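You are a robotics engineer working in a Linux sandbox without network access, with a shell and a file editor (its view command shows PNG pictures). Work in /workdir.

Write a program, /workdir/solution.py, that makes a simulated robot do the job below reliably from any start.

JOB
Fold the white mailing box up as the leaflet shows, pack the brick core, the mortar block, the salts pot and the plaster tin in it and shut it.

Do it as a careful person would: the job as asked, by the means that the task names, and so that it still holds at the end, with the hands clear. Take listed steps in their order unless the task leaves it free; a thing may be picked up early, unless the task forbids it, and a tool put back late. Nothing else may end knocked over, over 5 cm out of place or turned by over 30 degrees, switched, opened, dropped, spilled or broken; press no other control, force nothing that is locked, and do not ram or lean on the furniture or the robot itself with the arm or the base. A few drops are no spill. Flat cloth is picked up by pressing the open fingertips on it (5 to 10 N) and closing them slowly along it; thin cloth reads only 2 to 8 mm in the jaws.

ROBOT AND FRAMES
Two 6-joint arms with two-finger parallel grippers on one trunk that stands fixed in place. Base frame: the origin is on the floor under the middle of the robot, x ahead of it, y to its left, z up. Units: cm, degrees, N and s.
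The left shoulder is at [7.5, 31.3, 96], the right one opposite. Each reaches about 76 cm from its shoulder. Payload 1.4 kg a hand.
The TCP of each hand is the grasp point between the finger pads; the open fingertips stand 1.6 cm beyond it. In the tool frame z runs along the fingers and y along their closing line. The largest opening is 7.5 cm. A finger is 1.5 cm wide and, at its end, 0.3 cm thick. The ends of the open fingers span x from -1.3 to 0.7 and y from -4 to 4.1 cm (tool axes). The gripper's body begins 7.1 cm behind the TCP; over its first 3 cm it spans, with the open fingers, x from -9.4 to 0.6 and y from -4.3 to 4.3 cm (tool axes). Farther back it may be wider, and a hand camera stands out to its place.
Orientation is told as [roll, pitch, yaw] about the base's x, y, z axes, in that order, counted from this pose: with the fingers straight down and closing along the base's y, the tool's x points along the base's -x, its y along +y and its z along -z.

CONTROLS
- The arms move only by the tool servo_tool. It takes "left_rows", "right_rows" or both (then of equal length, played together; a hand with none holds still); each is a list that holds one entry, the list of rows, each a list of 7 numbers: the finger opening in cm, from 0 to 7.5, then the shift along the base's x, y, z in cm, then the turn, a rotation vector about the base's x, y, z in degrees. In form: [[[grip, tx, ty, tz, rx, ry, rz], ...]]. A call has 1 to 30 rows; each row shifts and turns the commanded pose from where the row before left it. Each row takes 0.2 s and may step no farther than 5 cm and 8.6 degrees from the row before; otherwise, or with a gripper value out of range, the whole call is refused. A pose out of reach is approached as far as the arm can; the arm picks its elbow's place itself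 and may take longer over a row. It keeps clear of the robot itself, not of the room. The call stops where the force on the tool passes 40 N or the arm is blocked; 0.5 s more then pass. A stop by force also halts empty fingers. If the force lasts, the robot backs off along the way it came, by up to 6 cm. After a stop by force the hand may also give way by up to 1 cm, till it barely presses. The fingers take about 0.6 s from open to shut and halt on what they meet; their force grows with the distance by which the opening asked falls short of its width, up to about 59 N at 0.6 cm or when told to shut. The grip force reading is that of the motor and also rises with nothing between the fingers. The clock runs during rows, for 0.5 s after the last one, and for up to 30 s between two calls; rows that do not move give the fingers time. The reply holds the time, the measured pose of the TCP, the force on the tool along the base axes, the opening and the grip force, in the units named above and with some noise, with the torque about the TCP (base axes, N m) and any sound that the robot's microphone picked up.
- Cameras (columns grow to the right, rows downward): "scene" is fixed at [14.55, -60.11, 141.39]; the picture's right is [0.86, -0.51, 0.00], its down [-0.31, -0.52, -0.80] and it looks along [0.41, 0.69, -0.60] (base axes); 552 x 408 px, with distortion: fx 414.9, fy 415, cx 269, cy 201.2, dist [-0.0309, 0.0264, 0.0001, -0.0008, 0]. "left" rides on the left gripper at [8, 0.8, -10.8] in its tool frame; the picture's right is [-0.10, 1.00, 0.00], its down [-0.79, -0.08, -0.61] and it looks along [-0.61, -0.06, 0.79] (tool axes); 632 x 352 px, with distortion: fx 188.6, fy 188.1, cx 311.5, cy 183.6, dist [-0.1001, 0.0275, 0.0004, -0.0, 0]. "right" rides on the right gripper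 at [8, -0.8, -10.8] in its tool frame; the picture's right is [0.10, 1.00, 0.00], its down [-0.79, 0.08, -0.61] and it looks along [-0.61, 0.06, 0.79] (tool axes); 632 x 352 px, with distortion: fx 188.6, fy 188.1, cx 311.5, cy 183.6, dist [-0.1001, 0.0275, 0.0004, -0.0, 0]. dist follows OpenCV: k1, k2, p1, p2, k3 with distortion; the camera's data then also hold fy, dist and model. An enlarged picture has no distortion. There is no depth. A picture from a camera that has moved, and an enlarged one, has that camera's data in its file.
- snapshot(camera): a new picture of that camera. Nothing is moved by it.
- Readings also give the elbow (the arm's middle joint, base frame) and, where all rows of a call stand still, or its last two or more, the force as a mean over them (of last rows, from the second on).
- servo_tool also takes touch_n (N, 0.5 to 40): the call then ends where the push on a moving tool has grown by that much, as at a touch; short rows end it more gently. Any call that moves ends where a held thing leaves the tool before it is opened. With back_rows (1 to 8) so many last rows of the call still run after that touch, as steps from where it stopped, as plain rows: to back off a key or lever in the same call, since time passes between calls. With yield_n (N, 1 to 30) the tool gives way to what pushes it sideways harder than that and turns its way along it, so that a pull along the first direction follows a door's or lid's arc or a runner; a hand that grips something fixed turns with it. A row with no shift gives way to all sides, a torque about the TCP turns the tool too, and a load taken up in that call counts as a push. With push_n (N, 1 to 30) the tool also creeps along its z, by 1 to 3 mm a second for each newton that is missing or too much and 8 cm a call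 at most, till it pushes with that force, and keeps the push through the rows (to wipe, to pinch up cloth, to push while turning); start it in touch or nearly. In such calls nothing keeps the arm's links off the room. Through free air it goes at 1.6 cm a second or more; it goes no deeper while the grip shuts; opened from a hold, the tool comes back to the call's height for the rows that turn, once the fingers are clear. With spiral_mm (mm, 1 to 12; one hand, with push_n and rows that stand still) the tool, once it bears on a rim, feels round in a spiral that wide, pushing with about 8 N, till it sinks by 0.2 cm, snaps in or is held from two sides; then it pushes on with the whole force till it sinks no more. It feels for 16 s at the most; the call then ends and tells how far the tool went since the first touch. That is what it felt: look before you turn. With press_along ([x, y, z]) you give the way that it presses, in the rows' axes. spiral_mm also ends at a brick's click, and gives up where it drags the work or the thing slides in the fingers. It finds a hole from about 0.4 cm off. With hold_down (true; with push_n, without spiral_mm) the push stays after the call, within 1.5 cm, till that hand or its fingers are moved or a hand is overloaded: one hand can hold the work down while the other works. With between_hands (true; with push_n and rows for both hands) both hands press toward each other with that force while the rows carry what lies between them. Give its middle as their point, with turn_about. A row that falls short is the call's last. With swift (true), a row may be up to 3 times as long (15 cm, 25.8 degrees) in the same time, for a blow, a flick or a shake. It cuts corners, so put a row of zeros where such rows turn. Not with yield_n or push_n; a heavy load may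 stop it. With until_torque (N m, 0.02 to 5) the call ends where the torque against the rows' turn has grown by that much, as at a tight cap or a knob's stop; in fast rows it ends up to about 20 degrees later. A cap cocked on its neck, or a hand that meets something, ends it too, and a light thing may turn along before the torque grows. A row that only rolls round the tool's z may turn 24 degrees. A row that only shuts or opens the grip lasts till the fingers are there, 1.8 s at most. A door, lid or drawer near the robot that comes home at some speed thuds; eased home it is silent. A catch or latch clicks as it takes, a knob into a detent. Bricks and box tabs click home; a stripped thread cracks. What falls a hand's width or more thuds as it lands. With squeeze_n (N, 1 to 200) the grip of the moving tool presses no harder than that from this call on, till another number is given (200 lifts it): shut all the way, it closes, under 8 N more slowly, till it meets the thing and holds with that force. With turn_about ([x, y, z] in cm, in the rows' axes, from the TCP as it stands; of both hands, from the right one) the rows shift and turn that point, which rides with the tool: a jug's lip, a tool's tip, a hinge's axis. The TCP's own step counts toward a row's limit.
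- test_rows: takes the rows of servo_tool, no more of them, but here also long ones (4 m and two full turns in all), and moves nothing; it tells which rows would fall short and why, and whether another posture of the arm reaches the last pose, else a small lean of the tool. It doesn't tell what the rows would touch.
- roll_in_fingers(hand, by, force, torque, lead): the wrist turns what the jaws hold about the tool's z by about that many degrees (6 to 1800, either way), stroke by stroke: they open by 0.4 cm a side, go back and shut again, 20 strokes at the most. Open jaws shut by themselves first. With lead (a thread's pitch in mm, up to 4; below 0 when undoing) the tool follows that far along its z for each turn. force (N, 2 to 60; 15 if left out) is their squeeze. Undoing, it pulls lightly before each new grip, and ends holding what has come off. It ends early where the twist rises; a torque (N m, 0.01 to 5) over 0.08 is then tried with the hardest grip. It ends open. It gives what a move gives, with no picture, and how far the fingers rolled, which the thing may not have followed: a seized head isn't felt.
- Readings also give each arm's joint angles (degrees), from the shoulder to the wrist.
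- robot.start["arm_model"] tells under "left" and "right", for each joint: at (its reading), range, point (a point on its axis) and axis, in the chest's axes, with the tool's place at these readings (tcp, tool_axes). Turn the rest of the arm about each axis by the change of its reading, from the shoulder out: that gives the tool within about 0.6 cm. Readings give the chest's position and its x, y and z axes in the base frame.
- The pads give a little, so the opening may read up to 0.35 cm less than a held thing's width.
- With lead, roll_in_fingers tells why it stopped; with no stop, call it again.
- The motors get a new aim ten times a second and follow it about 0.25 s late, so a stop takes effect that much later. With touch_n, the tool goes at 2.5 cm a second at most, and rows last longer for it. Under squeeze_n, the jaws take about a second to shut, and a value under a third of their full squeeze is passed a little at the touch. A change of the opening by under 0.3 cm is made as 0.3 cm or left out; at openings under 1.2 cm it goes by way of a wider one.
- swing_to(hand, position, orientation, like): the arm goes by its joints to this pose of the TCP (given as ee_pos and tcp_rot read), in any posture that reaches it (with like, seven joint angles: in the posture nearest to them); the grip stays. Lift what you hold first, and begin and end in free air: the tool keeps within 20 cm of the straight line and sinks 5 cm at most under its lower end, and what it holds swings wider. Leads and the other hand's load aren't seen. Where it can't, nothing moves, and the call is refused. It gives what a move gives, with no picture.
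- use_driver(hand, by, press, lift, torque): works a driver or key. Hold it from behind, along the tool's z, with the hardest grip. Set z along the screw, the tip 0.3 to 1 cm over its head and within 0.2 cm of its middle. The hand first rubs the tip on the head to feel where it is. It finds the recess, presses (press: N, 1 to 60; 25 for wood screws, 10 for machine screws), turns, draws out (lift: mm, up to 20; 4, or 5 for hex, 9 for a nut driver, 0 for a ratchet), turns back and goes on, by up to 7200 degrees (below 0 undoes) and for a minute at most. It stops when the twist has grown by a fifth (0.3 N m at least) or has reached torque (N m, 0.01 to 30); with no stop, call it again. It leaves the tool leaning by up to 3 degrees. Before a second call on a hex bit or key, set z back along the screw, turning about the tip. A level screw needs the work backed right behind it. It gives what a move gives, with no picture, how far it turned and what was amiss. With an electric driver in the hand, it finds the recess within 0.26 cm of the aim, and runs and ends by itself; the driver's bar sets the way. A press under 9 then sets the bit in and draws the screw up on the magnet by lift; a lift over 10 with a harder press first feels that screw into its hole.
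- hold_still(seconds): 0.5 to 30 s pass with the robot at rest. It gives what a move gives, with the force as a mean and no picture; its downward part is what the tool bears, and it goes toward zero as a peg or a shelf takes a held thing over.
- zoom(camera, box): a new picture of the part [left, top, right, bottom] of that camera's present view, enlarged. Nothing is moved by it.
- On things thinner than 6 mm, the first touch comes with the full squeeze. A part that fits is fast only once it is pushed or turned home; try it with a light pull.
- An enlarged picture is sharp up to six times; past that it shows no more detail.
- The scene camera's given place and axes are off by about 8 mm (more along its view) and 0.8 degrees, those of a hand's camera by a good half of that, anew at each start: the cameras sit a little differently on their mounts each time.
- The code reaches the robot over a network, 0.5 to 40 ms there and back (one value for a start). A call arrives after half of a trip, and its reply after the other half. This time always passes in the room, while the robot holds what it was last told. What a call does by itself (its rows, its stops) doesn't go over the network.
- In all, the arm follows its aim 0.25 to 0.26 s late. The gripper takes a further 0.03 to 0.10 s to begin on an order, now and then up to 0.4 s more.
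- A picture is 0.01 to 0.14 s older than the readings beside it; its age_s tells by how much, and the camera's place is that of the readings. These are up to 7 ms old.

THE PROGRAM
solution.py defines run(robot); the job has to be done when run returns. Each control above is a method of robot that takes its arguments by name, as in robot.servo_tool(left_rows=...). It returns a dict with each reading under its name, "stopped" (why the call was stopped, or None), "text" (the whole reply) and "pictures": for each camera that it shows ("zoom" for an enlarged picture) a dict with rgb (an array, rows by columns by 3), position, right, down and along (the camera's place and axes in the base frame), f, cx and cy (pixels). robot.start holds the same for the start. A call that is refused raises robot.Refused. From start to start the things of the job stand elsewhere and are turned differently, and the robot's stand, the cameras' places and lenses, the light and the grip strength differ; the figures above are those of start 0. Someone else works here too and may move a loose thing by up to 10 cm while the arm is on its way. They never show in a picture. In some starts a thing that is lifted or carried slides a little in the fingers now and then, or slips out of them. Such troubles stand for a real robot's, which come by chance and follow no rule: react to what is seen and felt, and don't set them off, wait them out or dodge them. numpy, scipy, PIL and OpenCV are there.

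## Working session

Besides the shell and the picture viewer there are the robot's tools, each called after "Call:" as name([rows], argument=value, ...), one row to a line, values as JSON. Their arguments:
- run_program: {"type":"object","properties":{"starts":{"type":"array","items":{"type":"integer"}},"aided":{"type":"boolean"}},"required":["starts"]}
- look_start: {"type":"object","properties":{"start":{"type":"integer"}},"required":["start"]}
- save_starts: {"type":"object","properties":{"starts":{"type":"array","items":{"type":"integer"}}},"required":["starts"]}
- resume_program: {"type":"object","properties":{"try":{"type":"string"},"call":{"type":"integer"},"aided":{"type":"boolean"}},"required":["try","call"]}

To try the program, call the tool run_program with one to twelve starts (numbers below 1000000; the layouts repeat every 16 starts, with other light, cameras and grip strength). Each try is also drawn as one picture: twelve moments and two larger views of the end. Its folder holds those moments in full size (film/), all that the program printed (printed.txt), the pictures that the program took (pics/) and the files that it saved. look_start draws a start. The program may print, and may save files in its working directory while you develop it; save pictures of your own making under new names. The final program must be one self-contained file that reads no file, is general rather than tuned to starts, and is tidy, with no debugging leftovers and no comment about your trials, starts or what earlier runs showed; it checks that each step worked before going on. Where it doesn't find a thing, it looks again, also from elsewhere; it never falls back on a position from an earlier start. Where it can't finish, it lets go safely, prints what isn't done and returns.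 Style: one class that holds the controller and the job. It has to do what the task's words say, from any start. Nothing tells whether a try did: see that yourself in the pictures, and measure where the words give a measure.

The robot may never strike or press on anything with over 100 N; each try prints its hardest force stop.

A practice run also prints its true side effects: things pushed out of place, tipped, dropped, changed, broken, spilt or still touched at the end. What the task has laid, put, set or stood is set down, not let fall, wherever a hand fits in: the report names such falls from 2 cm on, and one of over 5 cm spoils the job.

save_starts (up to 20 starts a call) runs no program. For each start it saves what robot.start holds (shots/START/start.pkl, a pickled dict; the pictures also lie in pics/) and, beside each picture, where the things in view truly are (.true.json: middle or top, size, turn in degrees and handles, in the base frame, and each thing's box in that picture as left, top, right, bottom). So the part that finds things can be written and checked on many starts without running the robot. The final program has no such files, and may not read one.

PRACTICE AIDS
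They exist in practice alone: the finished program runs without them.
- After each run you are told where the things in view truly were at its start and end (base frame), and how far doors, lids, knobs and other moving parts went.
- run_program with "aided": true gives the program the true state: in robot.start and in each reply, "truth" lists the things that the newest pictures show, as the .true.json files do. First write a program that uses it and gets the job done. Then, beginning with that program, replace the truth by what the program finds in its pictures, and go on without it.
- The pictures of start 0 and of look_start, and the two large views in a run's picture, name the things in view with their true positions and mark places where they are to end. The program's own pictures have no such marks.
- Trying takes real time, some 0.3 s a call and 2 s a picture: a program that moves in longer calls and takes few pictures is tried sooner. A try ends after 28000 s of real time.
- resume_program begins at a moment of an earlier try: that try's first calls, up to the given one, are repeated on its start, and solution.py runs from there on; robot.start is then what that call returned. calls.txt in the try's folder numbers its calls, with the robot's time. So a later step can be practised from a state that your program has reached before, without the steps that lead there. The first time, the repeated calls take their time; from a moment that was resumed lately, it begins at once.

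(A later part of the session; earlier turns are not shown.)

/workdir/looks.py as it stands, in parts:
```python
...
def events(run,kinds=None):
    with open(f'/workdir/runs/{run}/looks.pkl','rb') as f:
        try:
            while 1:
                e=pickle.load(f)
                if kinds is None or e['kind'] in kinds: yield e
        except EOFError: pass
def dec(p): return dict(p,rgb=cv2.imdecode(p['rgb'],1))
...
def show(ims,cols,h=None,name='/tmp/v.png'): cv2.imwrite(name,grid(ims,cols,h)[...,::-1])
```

```bash
cd /workdir && cat src/d_ways.py
```

```text
    # ------------------------------------------------------------ families of hand paths

    def angle(self, name):
        return self.box[CREASE[name]]

    def on_card(self, name, u, v, box=None):
        R, origin = box_frames(self.box if box is None else box)
        return origin[NAMES.index(name)] + apply(R[NAMES.index(name)], vec(u, v, HALF))

    def hinge(self, name, box=None):
        """A crease's middle, its direction, and the panel's outward and inner directions at any angle."""
        box = (self.box if box is None else box).copy()
        box[CREASE[name]] = 0
        R, origin = (part[NAMES.index(name)] for part in box_frames(box))
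        out, up = R @ (*PANELS[name].outward, 0), R[:, 2]
        return (origin + R @ (*PANELS[name].hinge, 0), np.cross(up, out),
                lambda a: times(cos(a), out) + times(sin(a), up),
                lambda a: times(cos(a), up) - times(sin(a), out))

    def pressing(self, us, vs, force, brace=(0, 0)):
        """Press the box's floor down on the table with the open fingertips, braced against a push along it."""
        def build(a):
            R = turn(UP, a["heading"]) @ DOWN @ turn(Y, a["lean"])
            p = self.on_card("base", a["u"], a["v"]) - TIP * R[..., 2] + times(0.65 * np.abs(R[..., 2, 0]), UP)
            back = unit(2 * UP - R[..., 2])
            ways = [Way(p + 7.5 * back, R, 6.0), Way(p + 0.8 * back, R, 6.0, step=2, touch=("base",)),
                    Way(p, R, 6.0, times(a["effort"], push), step=0.6, touch=("base",))]
            return ways, (a["lean"] / 70) ** 2 + 8 * (1 - a["effort"])

        push = turn(UP, self.box[5]) @ (*brace, -force)
        return build, dict(u=us, v=vs, heading=(-180, 180), lean=(-45, 28), effort=(0.8, 1))

    def chain(self, name):
        """The widths of the panels from a wall's crease to its free edge, and their slopes against the first."""
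        if name == "front":
            return np.array([5.48, 0.63, 5.32]), np.cumsum([0, self.angle("top"), self.angle("inner")])
        return np.array([5.47]), np.zeros(1)

    def prying(self, side):
        """Lift a wall off the table by the friction of one fingertip against its edge."""
        def build(a):
            middle, along, out, inner = self.hinge(side)

            def way(t, beyond=0.0, rise=0.0, lifting=0.0, share=0.0, **more):
                aim = 84 + 0.6 * t
                facing = axes(np.cross(inner(aim), -out(aim)), inner(aim), -out(aim)) @ turn(Y, a["slant"])
                p = middle + times(a["place"], along) + (5.47 + beyond) * out(t)
                p = p + times(0.65 * np.abs(sin(a["slant"])) - HALF + 0.03 + rise, inner(t))
                return Way(p - apply(facing, (0, -2, TIP)), facing @ turn(UP, 180 * (a["flip"] > 0)), 4,
                           lifting * inner(t) - 9.3 * share * out(t), **more)

            ways = [way(0, 0.6, 5), way(0, 0.6, 0.7, step=2), way(0, 0.6, 0, -5, step=0.3),
                    way(0, 0.6, 0, -5, 0.6), way(0, 0, 0, -3, 1, step=0.25)]
            ways += [way(t, 0, 0, 4.5 * min(t / 15, 1), np.interp(t, (25, 45), (1, 0.7)), step=0.8,
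                         box=self.folded(**{side: t}), touch=NAMES) for t in np.linspace(0, 50, 7)[1:]]
            ways += [ways[-1]._replace(p=ways[-1].p + 1.0 * out(50), force=NONE)]
            ways += [ways[-1]._replace(p=ways[-1].p + 2 * out(50) + 3 * UP, step=2)]
            return ways, (a["slant"] / 35) ** 2 + (a["place"] / 12) ** 2

        return build, dict(place=(-4.5, 4.5), slant=(-35, 35), flip=(-1, 1))

    def pushing(self, name, places, angle, moment, deep=2.0, last_depth=2.0):
        """Fold a raised wall on: the shut fingers lift its edge and then slide down behind it."""
        def build(a):
            middle, along, out, inner = self.hinge(name)
            first, (spans, bends) = self.angle(name), self.chain(name)
            radius, ahead = length(spans @ out(bends)), atan(spans @ sin(bends), spans @ cos(bends))
            twist = turn(Y, a["slant"]) @ turn(UP, a["spin"])
            flat = np.abs(cos(a["spin"]))
            ways = []
            plain = min(angle, 135)
            for t in [*np.linspace(first, plain, 3 + int((plain - first) / 10)), *np.arange(angle, plain, -4)[::-1]]:
                chord, slope = t + ahead, t + bends[-1]
                aim = 90 - a["lean"] + a["follow"] * (t - first) / (angle - first)
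                R = axes(np.cross(inner(aim), -out(aim)), inner(aim), -out(aim)) @ twist
                steep = aim + 10 * flat - slope
                lowest = 0.65 * np.abs(R[..., 2, 0]) + 0.3 * np.abs(R[..., 2, 1])
                room = np.clip(radius * sin(min(first + ahead, 60)) - 0.5, 0.6, deep)
                depth = np.interp(steep, (-5, 25), (last_depth, room))
                depth = np.minimum(depth, radius * sin(min(chord, 60)) - 0.1 - lowest)
                touching = np.maximum(aim, slope)
                proud = 0.65 * np.abs(dot(R[..., 0], inner(touching))) + 0.3 * np.abs(dot(R[..., 1], inner(touching)))
                tip = middle + times(a["place"], along) + radius * out(chord) - times(depth, out(touching))
                tip = tip - times(HALF + proud + 0.12 * depth * flat * (steep > 5), inner(touching))
                bite = np.tan(np.radians(np.clip(steep - 25, 0, 60)))
                lever = radius - depth * (steep < 0)
                force = times(moment * np.interp(t, (45, 90, 135, 150), (1, 0.72, 0.72, 2.4)) / lever,
                              inner(chord) - times(bite + np.interp(t, (55, 85, 135, 152), (0, 0.15, 0.25, 0.2)), out(chord)))
                riding = {n: -3 * max(t - 136, 0) for n in NAMES if "ear" in n and PANELS[n].parent == name and t > 135}
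                ways.append(Way(tip - TIP * R[..., 2], R, 0, force, step=0.7, box=self.folded(**{name: t}, **riding),
                                touch=(name, "top", "inner")[:len(spans)], loose=times(steep < 5, out(slope))))
            clear = ways[0]._replace(p=ways[0].p + 1.0 * out(0), force=NONE, step=2)
            ways = [clear._replace(p=clear.p - 5 * clear.R[..., 2], touch=()), clear, ways[0]._replace(force=NONE)] + ways
            sprung = max(0.55 * angle, first)
            back = min(ways[3:], key=lambda way: abs(way.box[CREASE[name]] - sprung))
            ways.append(back._replace(p=back.p - 0.7 * inner(sprung) + 0.7 * UP, force=NONE, step=1))
            ways.append(ways[-1]._replace(p=ways[-1].p + 5 * UP, step=2.5))
            heel = dot(apply(R, (-0.7, 0, -0.7)), inner(angle))
            return ways, ((a["slant"] / 70) ** 2 + ((a["lean"] - 25) / 45) ** 2 + ((aim - 100) / 70) ** 2
                          + ((a["place"] - np.mean(places)) / 15) ** 2 + (angle > 120) * unease(-8 * (heel + 0.35)))

        return build, dict(place=places, slant=(-45, 45), spin=(-10, 190), lean=(-10, 35), follow=(-20, 50))

    def gripping(self, name, us, vs, headings, stages, force=NONE, wide=4.0, spare=()):
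        """Pinch a panel and take it through these states of the box. The heading is the fingers' on the flat card."""
        def build(a):
            boxes = stages()
            z = vec(cos(a["heading"]), sin(a["heading"]), 0)
            y = times(np.sign(a["flip"] + 1e-9), UP)
            grasp, at = axes(np.cross(y, z), y, z), vec(a["u"], a["v"], 0) - TIP * z

            def way(box, gap, back=0.0, **more):
                R, origin = (part[NAMES.index(name)] for part in box_frames(box))
                return Way(origin + apply(R, at - back * z), R @ grasp, gap, box=box, touch=(name,) + spare, **more)

            ways = [way(boxes[0], wide, 6.5), way(boxes[0], wide, step=1.5), way(boxes[0], 0, step=1)]
            ways += [way(box, 0, force=force, step=1.5) for box in boxes[1:]]
            ways += [way(boxes[-1], 0), way(boxes[-1], 2.5, step=1), way(boxes[-1], 2.5, 6.5, step=2)]
            return ways, ((a["heading"] - np.mean(headings)) / 70) ** 2 + ((a["u"] - np.mean(us)) / 10) ** 2

        return build, dict(u=us, v=vs, heading=headings, flip=(-1, 1))

    def handling(self, stages, force=NONE):
        """Take the tray through these states by its double wall."""
        return self.gripping("front", (-5, 5), (-10.2, -10.2), (55, 125), stages, force, spare=("top", "inner"))

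    def towing(self, side, stages):
        """Take the box through these states by a side wall."""
        s = PANELS[side].outward[0]
        return self.gripping(side, (13.2 * s, 13.2 * s), (-4, 4), (55 + 90 * s, 125 + 90 * s), stages)

    def clamping(self):
        """Hold the tray down by its double wall."""
        build, ranges = self.handling(lambda: [self.box] * 2, -8 * UP)

        def hold(a):
            ways, dislike = build(a)
            return ways[:4], dislike

        return hold, ranges

    def tipped(self, crease, angle):
        """States of the box as a crease is bent by tipping the tray up about it and setting it down again."""
        def state(by, bent):
            box = self.folded(**{crease: max(by, bent)})
            box[3] -= by * PANELS[crease].outward[1]
            box[:3] += self.hinge(crease)[0] - self.hinge(crease, box)[0]
            return box

        return ([state(t, self.angle(crease)) for t in np.linspace(0, angle, 9)]
                + [state(t, 0.55 * angle) for t in np.linspace(angle, 0, 5)[1:]])

    def bowing(self, side):
        """Tip the tray forward by the front end of a side wall."""
        s = PANELS[side].outward[0]
        return self.gripping(side, sorted((12.0 * s, 12.4 * s)), (-5.5, -4), sorted((90 + 75 * s, 90 + 135 * s)),
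                             lambda: self.tipped("front", 56), -11 * UP)

    def winging(self, name, back, angle=157):
        """Roll a wing over on to the lid, which is held at this slope."""
        def stages():
            first = max(self.angle(name), 25)
            boxes = [self.folded(**{name: first})]
            boxes += [self.folded(back=back, lid=0, flap=min(0, 120 - t), **{name: t})
                      for t in [*np.linspace(first, angle, 6), 120, 94]]
            return boxes + [self.folded(back=35, lid=0, **{name: 94})]

        s = PANELS[name].outward[0]
        return self.gripping(name, sorted((13.1 * s, 13.6 * s)), (23.4, 23.9), (-125 - 15 * s, -55 - 15 * s), stages,
                             wide=6.5, spare=("flap", "lid"))

    def flapping(self, back, angle=113):
        """Bend the flap only so far that it will still press against the front wall from inside."""
        def stages():
            first, last = self.box, self.folded(back=back, lid=0, flap=angle)
            return [first + t * (last - first) for t in np.linspace(0, 1, 7)] + [
                self.folded(back=b, lid=0, flap=t) for b, t in ((back, 85), (40, 69), (30, 67))]

        return self.gripping("flap", (-6, 6), (30, 30.4), (-145, -35), stages)

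    def carrying(self, name, spot):
        """Take a sample from where it is and set it down on this spot of the box's floor."""
        place, heading = self.places[name], self.headings.get(name)

        def build(a):
            askew = 0 * a["heading"] if heading is None else (a["heading"] - heading + 45) % 90 - 45
            wide = SIZES[name][0] * (cos(askew) + np.abs(sin(askew))) + 1.4
            R = turn(UP, a["heading"]) @ DOWN @ turn(Y, a["lean"])
            turned = turn(UP, a["turn"]) @ R
            take = np.append(place[:2], TABLE + 2.0) + 0 * R[..., 2]
            at = vec(spot[0] + a["u"], spot[1] + a["v"])
            put = self.on_card("base", at[..., 0], at[..., 1]) + 2.0 * UP
            ways = [Way(take + 4 * UP - 3 * R[..., 2], R, OPEN), Way(take, R, OPEN, step=1.5, touch=(name,)),
                    Way(take, R, 0, touch=(name,)), Way(take + 3 * UP, R, 0, step=1.5, touch=(name,))]
            ways = [way._replace(fixed=True) for way in ways]
            ways += [Way(put + 7 * UP, turned, 0), Way(put + 1 * UP, turned, wide, step=1.5),
                     Way(put, turned, wide, -3 * UP, step=0.5), Way(put + 8 * UP, turned, wide, step=2)]
            return ways, ((a["lean"] / 50) ** 2 + (a["turn"] / 300) ** 2 + (askew / 15) ** 2 + (a["u"] ** 2 + a["v"] ** 2) / 4
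                          + sum(unease(3 * (length(at - other) - 5.2)) for other in self.packed.values()))

        return build, dict(heading=(-180, 180), lean=(-50, 35), turn=(-150, 150), u=(-0.6, 0.6), v=(-0.4, 0.8))

    def seating(self):
        """Pinch the double wall and rock inwards, which shears the inner wall down into its slots."""
        def build(a):
            middle, along, out, inner = self.hinge("front")
            tip = middle + times(a["place"], along) + 3.7 * out(90) + 0.3 * inner(90)

            def way(aim, gap, rise=0.0, **more):
                R = axes(np.cross(inner(aim), -out(aim)), inner(aim), -out(aim)) @ turn(Y, a["slant"])
                return Way(tip + rise * UP - TIP * R[..., 2], R @ turn(UP, 180 * (a["flip"] > 0)), gap,
                           touch=("front", "top", "inner"), **more)

            ways = [way(90, 3.5, 6), way(90, 1.6, step=1), way(90, 0, step=0.5)]
            ways += [way(aim, 0, force=-10 * UP, step=0.5) for aim in (90, 105, 120)]
            return ways + [way(110, 3.5, step=1), way(110, 3.5, 6)], (a["slant"] / 30) ** 2 + (a["place"] / 6) ** 2

        return build, dict(place=(-4, 4), slant=(-25, 25), flip=(-1, 1))

    def poking(self, name, angle):
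        """Swing an ear in with the shut fingers, low down, so that its wall is hardly pushed."""
        def build(a):
            middle, along, out, inner = self.hinge(name)
            first = self.box[CREASE[name]]
            along = along * np.sign(along[2])
            finger = BALLS[FROM_TIP < 4.3, 1:4] - (0, 0, TIP)
            ways, dislike = [], (a["about x"] ** 2 + a["about y"] ** 2) / 60 ** 2
            for t in np.linspace(first, angle, 10):
                heading = a["heading"] + a["follow"] * (t - first) * np.cross(out(0), inner(0))[2]
                R = turn(vec(a["about x"], a["about y"], 0)) @ turn(UP, heading) @ DOWN
                facing = unit(inner(t) * (1, 1, 0))
                proud = dot(apply(R[..., None, :, :], finger), facing) + RADIUS[FROM_TIP < 4.3]
                shank, proud = proud.max(-1), proud[..., finger[:, 2] > -1.2].max(-1)
                dislike = dislike + np.maximum(shank - 1.1, 0) / 4 + (t < 55) * np.maximum(shank - proud - 0.1, 0)
                p = middle - np.interp(t, (50, 90), (1.85, 1.3)) * along + 4.4 * out(t) - times(proud + HALF, facing)
                ways.append(Way(p - TIP * R[..., 2], R, 0, np.interp(t, (30, 90), (1.7, 1.1)) * facing, step=0.9,
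                                box=self.folded(**{name: t}), touch=(name,)))
            clear = ways[0]._replace(p=ways[0].p - (1.4 + 4 * length(along[:2])) * unit(inner(first) * (1, 1, 0)),
                                     force=NONE, step=2, touch=())
            ways = [clear._replace(p=clear.p + 5.5 * UP), clear] + ways
            back = min(ways[2:], key=lambda way: abs(way.box[CREASE[name]] - 0.6 * angle))
            ways.append(back._replace(p=back.p - 1.2 * inner(0.6 * angle), force=NONE, step=1))
            ways.append(ways[-1]._replace(p=ways[-1].p + 5.5 * UP, step=2.5))
            return ways, dislike

        return build, {"about x": (-35, 35), "about y": (-35, 35), "heading": (-180, 180), "follow": (0, 0.8)}

    def rolling(self):
        """Tip the inner wall over with one finger and squeeze it home against the other, right down at the floor."""
        def build(a):
            middle, along, out, inner = self.hinge("front")
            first, bent = self.angle("front"), self.angle("top") + self.angle("inner")
            foot = middle + times(a["place"], along)

            def way(tip, finger, aim, gap, force, front, top, t):
                facing = axes(np.cross(inner(aim), -out(aim)), inner(aim), -out(aim)) @ turn(Y, a["slant"])
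                return Way(tip - apply(facing, (0, finger * gap / 2, TIP)), facing @ turn(UP, 180 * (a["flip"] > 0)), gap, force,
                           step=0.6, box=self.folded(front=front, top=top, inner=t - top), touch=("front", "top", "inner"))

            # A wall that already overhangs the ears is first stood up from behind, or it would drag them along.
            overhangs = bent > 80
            if overhangs:
                ways = [way(foot + 3.9 * out(front) - 0.25 * inner(front), -1, aim, gap, force * inner(front), front,
                            self.angle("top"), bent)
                        for front, aim, gap, force in ((first, 57, OPEN, 0.5), (first / 2 + 44, 60, OPEN, 2), (89, 65, 6.2, 3.5))]
                clear = ways[0]._replace(p=ways[0].p - 0.7 * inner(first), force=NONE, step=2)
                hover, stages = clear.p + 6 * out(first), [(89, bent + 4, 3)]
            else:
                ways, stages = [], [(first, bent, 0.5), (first / 2 + 43, bent + 2, 1)]
            stages += [stage for stage in ((92, 8, 2), (94, 25, 3.3), (93, 45, 3.5), (91, 65, 3.5), (89, 80, 4), (88, 88, 4.5),
                                           (88, 100, 5.5), (88, 112, 6), (88, 122, 6), (89, 132, 6), (90, 145, 6), (90, 157, 6),
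                                           (90, 180, 6)) if stage[1] > bent + 5]
            for front, t, force in stages:
                top = min(0.8 * t, 85)
                crest = foot + 5.48 * out(front) + 0.63 * out(front + top)
                reach = np.interp(t, (112, 145, 157, 180), (3.8, 5.2, 5.3, 4.9))
                tip = crest + reach * out(front + t) - (HALF + 0.3 * max(cos(t), 0)) * inner(front + t)
                slack = np.interp(t, (120, 160), (0.3 if overhangs else 1.0, 0))
                ways.append(way(tip + times(0.65 * np.abs(sin(a["slant"])) * sin(min(t, 90)), UP), 1,
                                90 - np.interp(t, (0, 80), (1, 0)) * (a["lean"] - 24) - np.interp(t, (80, 122, 132, 157), (24, 22, 19, 0)),
                                0.9 + reach * sin(t) + slack if overhangs or t > 115 else OPEN,
                                force * inner(min(front + t + 13 * (t > 75), 197)), front, top, t))
            if not overhangs:
                clear = ways[0]._replace(p=ways[0].p + 2.5 * out(0), force=NONE, step=2)
                hover = clear.p + 4 * UP
            ways = [clear._replace(p=hover, touch=()), clear] + ways
            ways.append(ways[-1]._replace(gap=3.0, force=NONE))
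            ways.append(ways[-1]._replace(p=ways[-1].p + 8 * UP, step=2))
            return ways, (a["slant"] / 28) ** 2 + ((a["lean"] - 25) / 40) ** 2 + (a["place"] / 10) ** 2

        return build, dict(place=(-5, 5), slant=(-30, 30), flip=(-1, 1), lean=(10, 35))

    def shutting_stages(self):
        """States of the box as the lid is swept over (9), the flap tucked in (8) and the lid pressed home (3)."""
        first, flap = self.angle("back") + self.angle("lid"), self.angle("flap")
        stages = [(t, flap) for t in (*np.linspace(first, max(first, 90), 5), *np.linspace(max(first, 90), 150, 5)[1:])]
        stages += [(150, flap)] * 3 + [(150, flap + 15), (149, 100), (150, 116), (159, 114), (167, 110)]
        stages += [(170, 96), (176, 92), (181, 90)]
        return [self.folded(back=max(min(t, 90) - self.angle("lid") * (t < 90), self.angle("back")),
                            lid=max(t - 90, self.angle("lid")), flap=folded) for t, folded in stages]

    def closing(self):
        """Sweep the lid over with one finger and press it home, while the other finger backs the box."""
        def build(a):
            boxes = self.shutting_stages()
            along, out, inner = self.hinge("back")[1:]
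            first = self.angle("back") + self.angle("lid")
            start = np.clip((19.8 * sin(min(first, 60)) - 1) / 0.85, 1, 5)
            ways = []
            for i, box in enumerate(boxes):
                t = box[CREASE["back"]] + box[CREASE["lid"]]
                depth = np.interp(t, (first, first + 25), (0, -0.8)) + start + np.interp(t, (90, 135), (0, 9.6 - start))
                aim = np.interp(t, (30, 70), (1, 0)) * (38 - a["lean"]) + np.interp(i, (6, 8, 9, 10, 14, 19), (52, 74, 74, 52, 52, 64))
                facing = axes(np.cross(inner(aim), -out(aim)), inner(aim), -out(aim)) @ turn(Y, a["slant"])
                touching = np.maximum(t, aim + 11)
                tip = self.on_card("lid", a["place"], 27.46, box) - HALF * inner(t) - times(depth, out(touching))
                proud = 0.65 * np.abs(sin(a["slant"])) * sin(touching - aim) + 0.3 * np.abs(cos(touching - aim))
                tip = tip - times(HALF + proud, inner(touching))
                behind = (self.on_card("back", 0, 12, box) - tip) @ out(0) + 0.35 + 0.4 * np.abs(sin(a["slant"]))
                gap = 0 if i < 9 else OPEN if i < 11 else behind / sin(aim)
                ways.append(Way(tip - apply(facing, vec(0, gap / 2, TIP)), facing @ turn(UP, 180 * (a["flip"] > 0)), gap,
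                                np.interp(t, (90, 135, 152, 168, 181), (1.2, 2, 2.5, 4.5, 9)) * inner(t)
                                - np.interp(i, (11, 14, 17, 19), (0, 2, 2, 0)) * out(0), step=1,
                                box=box, touch=("lid", "flap", "back", "back ear+", "back ear-")))
            clear = ways[0]._replace(p=ways[0].p + 1.5 * out(0), force=NONE, step=2)
            ways = [clear._replace(p=clear.p - 7 * clear.R[..., 2]), clear, ways[0]._replace(force=NONE)] + ways
            ways.append(ways[-1]._replace(p=ways[-1].p + 1 * UP + 0.7 * out(0), force=NONE, step=0.25))
            ways.append(ways[-1]._replace(p=ways[-1].p + 6 * UP + 5 * out(0), step=2))
            return ways, (a["slant"] / 40) ** 2 + ((a["lean"] - 45) / 30) ** 2 + (a["place"] / 5) ** 2

        return build, dict(place=(-4, 4), slant=(-30, 30), flip=(-1, 1), lean=(35, 55))

    def tucking(self):
        """Keep the box from sliding while its lid is swept over, then push the flap in behind the front wall."""
        def build(a):
            boxes = self.shutting_stages()
            middle, along, out, inner = self.hinge("front")
            aim = a["aim"]
            R = axes(np.cross(inner(aim), -out(aim)), inner(aim), -out(aim)) @ turn(Y, a["slant"])
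            R = R @ turn(UP, 180 * (a["flip"] > 0))

            def against(point, normal, box, room=0.0, force=NONE, **more):
                proud = np.abs(normal @ R) @ (0.65, 0.3, 0)
                return Way(point + times(2 * HALF + proud + room, normal) - TIP * R[..., 2], R, 0, force,
                           box=box, touch=("front", "inner", "top", "flap"), **more)

            def on_flap(box, *more):
                trailing = box.copy()
                trailing[CREASE["lid"]] -= np.clip(box[CREASE["back"]] + box[CREASE["lid"]] - 150, 0, 4)
                root, low = (self.on_card("flap", 0, v, trailing) for v in (27.46, 30.5))
                share = np.clip((root[2] - TABLE - 6.9) / (root[2] - low[2]), 0.2, 1)
                normal = -box_frames(trailing)[0][NAMES.index("flap")][:, 2]
                return against(root + share * (low - root) + self.on_card("base", a["place"], 0) - self.on_card("base", 0, 0), normal, box, *more, step=0.6)

            wall = self.on_card("front", a["place"], -9.7)
            ways = [against(wall + 6 * UP, out(0), None, 2), against(wall, out(0), None, 1.5, step=2)]
            ways += [against(wall, out(0), box, step=0.4) for box in boxes[:1] + boxes[:9]]
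            ways += [against(wall + 4 * UP, out(0), boxes[9], 3.5, step=2), on_flap(boxes[10], 1.5), on_flap(boxes[11])]
            ways += [on_flap(box, 0, -force * out(0)) for box, force in zip(boxes[12:18], (1.5, 3, 3.5, 3.5, 3.5, 2))]
            ways += [against(wall + 6 * UP, out(0), box, room, step=1) for box, room in zip(boxes[18:], (1.5, 3))]
            ways += [ways[-1], ways[-1]._replace(p=ways[-1].p + 3 * UP, step=2)]
            return ways, (a["place"] / 4) ** 2 + (a["slant"] / 60) ** 2 + ((aim - 48) / 30) ** 2

        return build, dict(place=(-3, 3), aim=(35, 60), slant=(-40, 40), flip=(-1, 1))
```

```bash
cd /workdir && cat src/z_dev.py vd.py looks.py off.py ed.py summ.sh
```

```text
# ================= development harness =================
import os, pickle, time, traceback, sys
np.set_printoptions(precision=2, suppress=True, linewidth=220)
import types
_m = types.ModuleType('solmod'); sys.modules['solmod'] = _m; _m.Way = Way; Way.__module__ = 'solmod'
LIVE = 'runs' in os.getcwd()
def LOG(*a):
    if LIVE:
        with open('log.txt', 'a') as f: print(*a, file=f)
    else: print(*a, flush=True)
def DUMP(name, x):
    if LIVE:
        with open(name, 'ab') as f: pickle.dump(x, f)
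def START(): return int(os.getcwd().split('start')[-1].split('_')[0]) if LIVE else int(os.environ.get('START', 0))
PART = {'front wall': 'front', 'wall top': 'top', 'inner wall': 'inner', 'back wall': 'back', 'lid': 'lid', 'lid flap': 'flap'}
for _w, _t in (('right', '+'), ('left', '-')):
    PART.update({_w + ' side': 'side' + _t, _w + ' front ear': 'front ear' + _t, _w + ' back ear': 'back ear' + _t, _w + ' lid wing': 'wing' + _t})
SHORT = {n: n.replace('front ear', 'fe').replace('back ear', 'be').replace('side', 's').replace('wing', 'w') for n in NAMES}
class Proxy:
    def __init__(s, r, calls=0):
        s.r = r; s.start = r.start; s.Refused = r.Refused; s.calls = calls; s.moves = 0; s.truth = {}; s.age = {}; s.absorb(r.start)
    def absorb(s, rep):
        T = rep.get('truth') or []
        if isinstance(T, dict): T = T['things']
        T = {t['name'].replace('white mailing box ', ''): t for t in T}
        s.age.update({k: s.moves for k in T}); s.truth.update(T)
    def __getattr__(s, n):
        def f(**k):
            s.calls += 1; s.moves += n not in ('snapshot', 'zoom'); rep = getattr(s.r, n)(**k); s.absorb(rep)
            for l in rep.get('text', '').split('\n'):
                if any(w in l.lower() for w in ('sound', 'heard', 'click', 'thud', 'out of reach')): LOG(f'   ## c{s.calls}', l[-100:])
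            if rep.get('stopped'): LOG(f'   ## c{s.calls} stopped', rep['stopped'])
            return rep
        return f
    def angles(s): return {PART[k]: t['now'] for k, t in s.truth.items() if k in PART and s.age.get(k) == s.moves}
    def text(s, full=False):
        b = s.truth.get('white mailing box')
        if not b: return ''
        now = {SHORT[PART[k]]: round(t['now']) for k, t in sorted(s.truth.items()) if k in PART}; now['at'] = '%.1f,%.1f,%.0f/%s' % (*b['centre'][:2], b['yaw'], b['tilt'])
        old = s.__dict__.setdefault('shown', {k: 0 for k in SHORT.values()})
        new = {k: v for k, v in now.items() if full and v or (v != old.get(k) if k == 'at' else abs(v - old.get(k, 0)) > 1)}; old.update(new)
        return ' '.join(f'{k}={v}' for k, v in new.items())
def fmt(x):
    if isinstance(x, Plan): return f'{x.cost:.1f} ' + ' '.join(h[0] + fmt(v) for h, v in x.settings.items()) + (' SLIDE' + fmt(x.slide) if x.slide else '')
    if isinstance(x, dict): return '{' + ' '.join(f'{k}:{fmt(v)}' for k, v in x.items()) + '}'
    return f'{x:.2g}' if isinstance(x, float) and abs(x) < 10 else f'{x:.0f}' if isinstance(x, float) else str(x)
class Dev(BoxPacker):
    cheat = True
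    def note(s, *a): LOG(f' c{s.robot.calls}', *map(fmt, a))
    def follow(s, paths, **k):
        super().follow(paths, **k)
        for h in paths:
            if s.now[h].step >= 2 and not s.now[h].force.any() and length(s.miss(h)) < 0.7:
                t = s.robot.text()
                if t: LOG(f"   . c{s.robot.calls} {h[0]} |", t)
                continue
            LOG(f"   . c{s.robot.calls} {h[0]} z{(lambda p, R: p[2] + TIP * R[2, 2] - TABLE)(*s.true_pose(h)):.1f}", *np.round(turn(UP, -s.box[5]) @ s.miss(h), 1), 'F', *np.round(turn(UP, -s.box[5]) @ s.felt(h), 1), *(['g', s.reading[h + '_finger_gap']] if s.now[h].gap or s.held[h] else []), '|', s.robot.text())
    def send(s, aims, **k):
        try: return super().send(aims, **k)
        finally: s.record()
    def record(s):
        box = s.box.copy()
        for k, t in s.robot.truth.items():
            if k in PART: box[CREASE[PART[k]]] = t['now']
        rec = dict(call=s.robot.calls, box=box, truth=dict(s.robot.truth), hands={})
        for h in HANDS:
            q = s.read_joints(h); F = s.felt(h)
            rec['hands'][h] = (*s.true_pose(h, q - LINK_GIVE * joint_load(h, q, F)), s.reading[h + '_finger_gap'], F, s.now[h].p, s.now[h].R, s.now[h].gap)
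        DUMP('rec.pkl', rec)
    def develop(s, p):
        s.__dict__.setdefault('raw', []).append(dict(p, rgb=cv2.imencode('.png', p['rgb'])[1]))
        return super().develop(p)
    def event(s, kind, before, **more):
        DUMP('looks.pkl', dict(kind=kind, call=s.robot.calls, pictures=s.__dict__.pop('raw', []), before=before, state=s.state.copy(), spread=s.spread.copy(), mount=s.camera_mount,
             truth=dict(s.robot.truth), angles=s.robot.angles(), packed=dict(s.packed), places=dict(s.places), **more))
    def things_cheat(s):
        for n, t in s.robot.truth.items():
            if n in SIZES and n not in s.packed and n not in s.held.values():
                s.places[n] = np.array(t['centre'])
                if n == 'mortar block': s.headings[n] = t['yaw']
    def find_card(s):
        if not s.cheat: return super().find_card()
        for c in HANDS + ('scene',): s.photograph(c)
        s.event('find_card', (s.state.copy(), s.spread.copy()))
        b = s.robot.truth['white mailing box']; s.things_cheat()
        s.expect(0, b['centre'][0], 1); s.expect(1, b['centre'][1], 1); s.expect(5, b['yaw'], 2)
        foot = {0: 74, 1: 69, 2: 57, 3: 75, 4: 63, 5: 71, 6: 72, 7: 62, 8: 58, 9: 63, 10: 71, 11: 67, 12: 67, 13: 62, 14: 71, 15: 62}[START() % 16]
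        s.to_leaflet = np.hypot(np.maximum(foot - FLOOR_PLAN[..., 0], 0), np.maximum(np.abs(FLOOR_PLAN[..., 1] - b['centre'][1]) - 30, 0))
        s.look(('scene',))
    def find_things(s):
        for c in HANDS + ('scene',): s.photograph(c)
        s.event('things', (s.state.copy(), s.spread.copy())); s.things_cheat()
    def look(s, cameras=('scene',) + HANDS, expected=None):
        before = s.state.copy(), s.spread.copy()
        pictures = [s.photograph(c, True) for c in cameras]
        if expected is not None: s.doubt(0.5, 2)
        for n, v in s.robot.angles().items():
            if abs(v - s.angle(n)) > 1: s.expect(n, v, 1)
        b = s.robot.truth['white mailing box']
        if s.robot.age['white mailing box'] == s.robot.moves:
            if length(s.box[:2] - b['centre'][:2]) > 2 or abs((s.box[5] - b['yaw'] + 180) % 360 - 180) > 4:
                LOG('   POSE OFF', s.box[[0, 1, 5]], b['centre'][:2], b['yaw'])
                s.expect(0, b['centre'][0], 1); s.expect(1, b['centre'][1], 1); s.expect(5, s.box[5] + (b['yaw'] - s.box[5] + 180) % 360 - 180, 2)
        s.state, s.spread, t = s.fit(pictures)
        s.event('look' if expected is None else 'check', before, expected=expected)
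        if expected is not None: LOG(f' c{s.robot.calls} check {int(t[1].sum())}/{int(t[0].sum())}', ' '.join(f'{SHORT[n]}={s.angle(n):.0f}' for n in expected), '@', *np.round(s.box[[0, 1, 5]], 1))
        return t
    def check(s, **angles):
        if not LIVE:
            for n, v in angles.items(): s.expect(n, v, 1)
            if angles.get('top') == 90: s.clicks = 2
            return
        s.look(expected=angles)
def run(robot):
    first = 0; job = None
    src = CONFIG.get('resume', {}); src = src.get(START()) if isinstance(src, dict) else src
    if src and robot.start.get('clock', 0) > 0.01:
        calls, D, first, start = pickle.load(open(f'/workdir/runs/{src}.pkl', 'rb'))
        job = Dev.__new__(Dev); job.__dict__.update(D); job.robot = Proxy(robot, calls); job.robot.truth = {**job.old_truth, **job.robot.truth}; job.robot.start = start; job.load = None
    else: job = Dev(Proxy(robot))
    job.cheat = CONFIG.get('cheat', True)
    steps = job.steps()
    if 'exp' in CONFIG:
        G = dict(globals()); exec(open('/workdir/' + CONFIG['exp']).read(), G); steps[CONFIG['at']:] = [lambda: G['experiment'](job)]
    for i in range(first, min(len(steps), CONFIG.get('until', 99))):
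        LOG(f'== {i} call {job.robot.calls} t={job.reading["clock"]:.0f} cpu={time.process_time():.0f}')
        try: steps[i]()
        except Exception: LOG(traceback.format_exc()[-400:]); break
        job.old_truth = job.robot.truth
        if LIVE: pickle.dump((job.robot.calls, {k: v for k, v in job.__dict__.items() if k not in ('robot', 'load')}, i + 1, dict(job.robot.start)), open(f'state{i + 1}.pkl', 'wb'))
    LOG(f'== end call {job.robot.calls} t={job.reading["clock"]:.0f} cpu={time.process_time():.0f}', job.robot.text(True))
"""vision dev helpers"""
import os; os.environ['OMP_NUM_THREADS']=os.environ['OPENBLAS_NUM_THREADS']='1'
from off import S
from looks import *
cv2.setNumThreads(1)
def job_for(e,before=False):
    j=S.BoxPacker.__new__(S.BoxPacker); j.camera_mount=e['mount']; j.state,j.spread=(x.copy() for x in (e['before'] if before else (e['state'],e['spread'])))
    j.places,j.packed,j.headings={},dict(e['packed']),{}; j.held={h:None for h in S.HANDS}; j.random=np.random.default_rng(0); j.clicks=0
    j.leaflet=(np.eye(3),100*S.X); j.table_hue={}; j.nearest=20; return j
def true_angles(e): return {S.PART[k]:t['now'] for k,t in e['truth'].items() if k in S.PART}
def rays_of(j,p,step=2):
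    h,w=p['rgb'].shape[:2]; px=np.stack(np.mgrid[:h:step,:w:step][::-1],-1).astype(float)
    K=np.array([[p['f'],0,p['cx']],[0,p.get('fy',p['f']),p['cy']],[0,0,1]])
    xy=cv2.undistortPoints(px.reshape(-1,1,2),K,np.array(p.get('dist',np.zeros(5)),float)).reshape(px.shape)
    eye,view=j.camera_pose(p); return eye,S.unit(np.dstack([xy,np.ones(px.shape[:2])]))@view.T
def draw(j,p,box=None,col=(255,0,0),im=None):
    im=p['rgb'].copy() if im is None else im; eye,view=j.camera_pose(p); F=S.box_frames(j.box if box is None else box)
    P=S.apply(F[0][S.EDGE_OWNER],S.EDGE_POINTS)+F[1][S.EDGE_OWNER]; vis=S.cast(F,eye,S.unit(P-eye))>S.length(P-eye)-0.5
    for x,y in S.project(p,eye,view,P[vis]):
        if abs(x)<2000 and abs(y)<2000: cv2.circle(im,(int(x*8),int(y*8)),8,col,-1,cv2.LINE_AA,3)
    return im
"""vision dataset access"""
import pickle,cv2,numpy as np,sys,os
def events(run,kinds=None):
    with open(f'/workdir/runs/{run}/looks.pkl','rb') as f:
        try:
            while 1:
                e=pickle.load(f)
                if kinds is None or e['kind'] in kinds: yield e
        except EOFError: pass
def dec(p): return dict(p,rgb=cv2.imdecode(p['rgb'],1))
def grid(ims,cols,h=None):
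    H=h or max(i.shape[0] for i in ims); ims=[cv2.resize(i,(int(i.shape[1]*H/i.shape[0]),H),interpolation=cv2.INTER_AREA) for i in ims]
    rows=[np.hstack(ims[i:i+cols]) for i in range(0,len(ims),cols)]; W=max(r.shape[1] for r in rows)
    return np.vstack([np.pad(r,((0,0),(0,W-r.shape[1]),(0,0))) for r in rows])
def show(ims,cols,h=None,name='/tmp/v.png'): cv2.imwrite(name,grid(ims,cols,h)[...,::-1])
"""offline helpers: load a pickled job state"""
import os; os.environ['OMP_NUM_THREADS']=os.environ['OPENBLAS_NUM_THREADS']='1'
import sys,pickle,importlib.util,numpy as np
sp=importlib.util.spec_from_file_location('sol','/workdir/solution.py'); S=importlib.util.module_from_spec(sp); sys.modules['sol']=S; sp.loader.exec_module(S)
class R: calls=0
def load(name):
    calls,D,first,start=pickle.load(open(f'/workdir/runs/{name}.pkl','rb'))
    j=S.Dev.__new__(S.Dev); j.__dict__.update(D); j.robot=R(); j.robot.start=start; j.shunned=[]; j.tried=[]; return j
def why(j,plan):
    balls=[]
    for h,(b,_) in plan.roles.items():
        ways,dis=b(plan.settings[h]); c=[float(j.judge(h,[w],1)[0][0]) for w in ways]
        qs=np.array([j.joints_for(h,w.p,w.R,w.force)[1] for w in ways]); play=np.minimum(qs-S.LOWEST,S.HIGHEST-qs).min(0)
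        print('  ',h,'dislike %.1f'%float(dis),'strain',np.round(c,1),'play',np.round(play)); balls.append(j.judge(h,ways,1)[1])
    if len(balls)==2: print('   crowd',np.round(j.crowding(balls[0],balls[1][:,:,-1:])[0],1))
def sub(path, old, new, count=1):
    s=open(path).read(); assert old in s, (path, old[:70]); open(path,'w').write(s.replace(old,new,count))
def between(path, a, b, new):
    s=open(path).read(); i=s.index(a); j=s.index(b,i) if b else len(s); open(path,'w').write(s[:i]+new+s[j:])
H='src/a_head.py'; C='src/b_ctrl.py'; S='src/c_see.py'; W='src/d_ways.py'; J='src/e_job.py'; D='src/z_dev.py'
#!/bin/bash
# summ.sh runs... : brief log
for r in "$@"; do echo "#### $r"; grep -v '^   \.' runs/$r/log.txt | grep -v '^== [0-9]' | sed -E 's/ [lr]\{[^}]*\}//g; s/ c[0-9]+ (plan|else|then)/ \1/; s/ try / /; s/ check [0-9]+\/[0-9]+/ =>/; s/ @ .*//' | tr '\n' ';' | sed -E "s,stopped in row [0-9]+ ,,g; s,\(the readings[^;]*;,,g; s,the commanded pose is now the measured one,,g; s,File .*Unfinished:,UNFINISHED,; s,POSE OFF[^;]*;,OFF;,g" | tr -s ' '; echo; done
```

```bash
cd /workdir && ls runs | tail -60 | tr '\n' ' ' && cat > /tmp/a.py <<'E'
from vd import *
import glob
ims=[]
for r in sorted(glob.glob('runs/067_*'))[:6]:
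    r=r.split('/')[1]
    for e in events(r,('find_card',)):
        p=[dec(p) for p in e['pictures'] if p['camera']=='scene'][0]
        ims.append(p['rgb'])
show(ims,3,400)
E
python3 /tmp/a.py 2>&1 | tail -3 || true; cp /tmp/a.py a_tmp.py; python3 a_tmp.py; ls -la /tmp/v.png
```

```text
060_start13 060_start18 060_start19 060_start21 060_start25 060_start26 060_start30 060_start31 060_start8 061_start0 061_start25 061_start8 062_start13 063_start17 063_start20 063_start22 063_start23 063_start27 063_start28 063_start32 063_start37 063_start40 063_start42 064_start0 064_start18 064_start21 064_start22 064_start23 064_start27 064_start42 065_start34 065_start35 065_start37 065_start40 065_start42 065_start43 065_start47 065_start48 066_start49 066_start51 066_start52 066_start54 066_start55 066_start56 066_start57 066_start58 066_start62 066_start63 067_start64 067_start65 067_start66 067_start67 067_start68 067_start69 067_start71 067_start73 067_start74 067_start75 067_start78 067_start79 -rw-r--r-- 1 agent agent 1857645 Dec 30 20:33 /tmp/v.png
```

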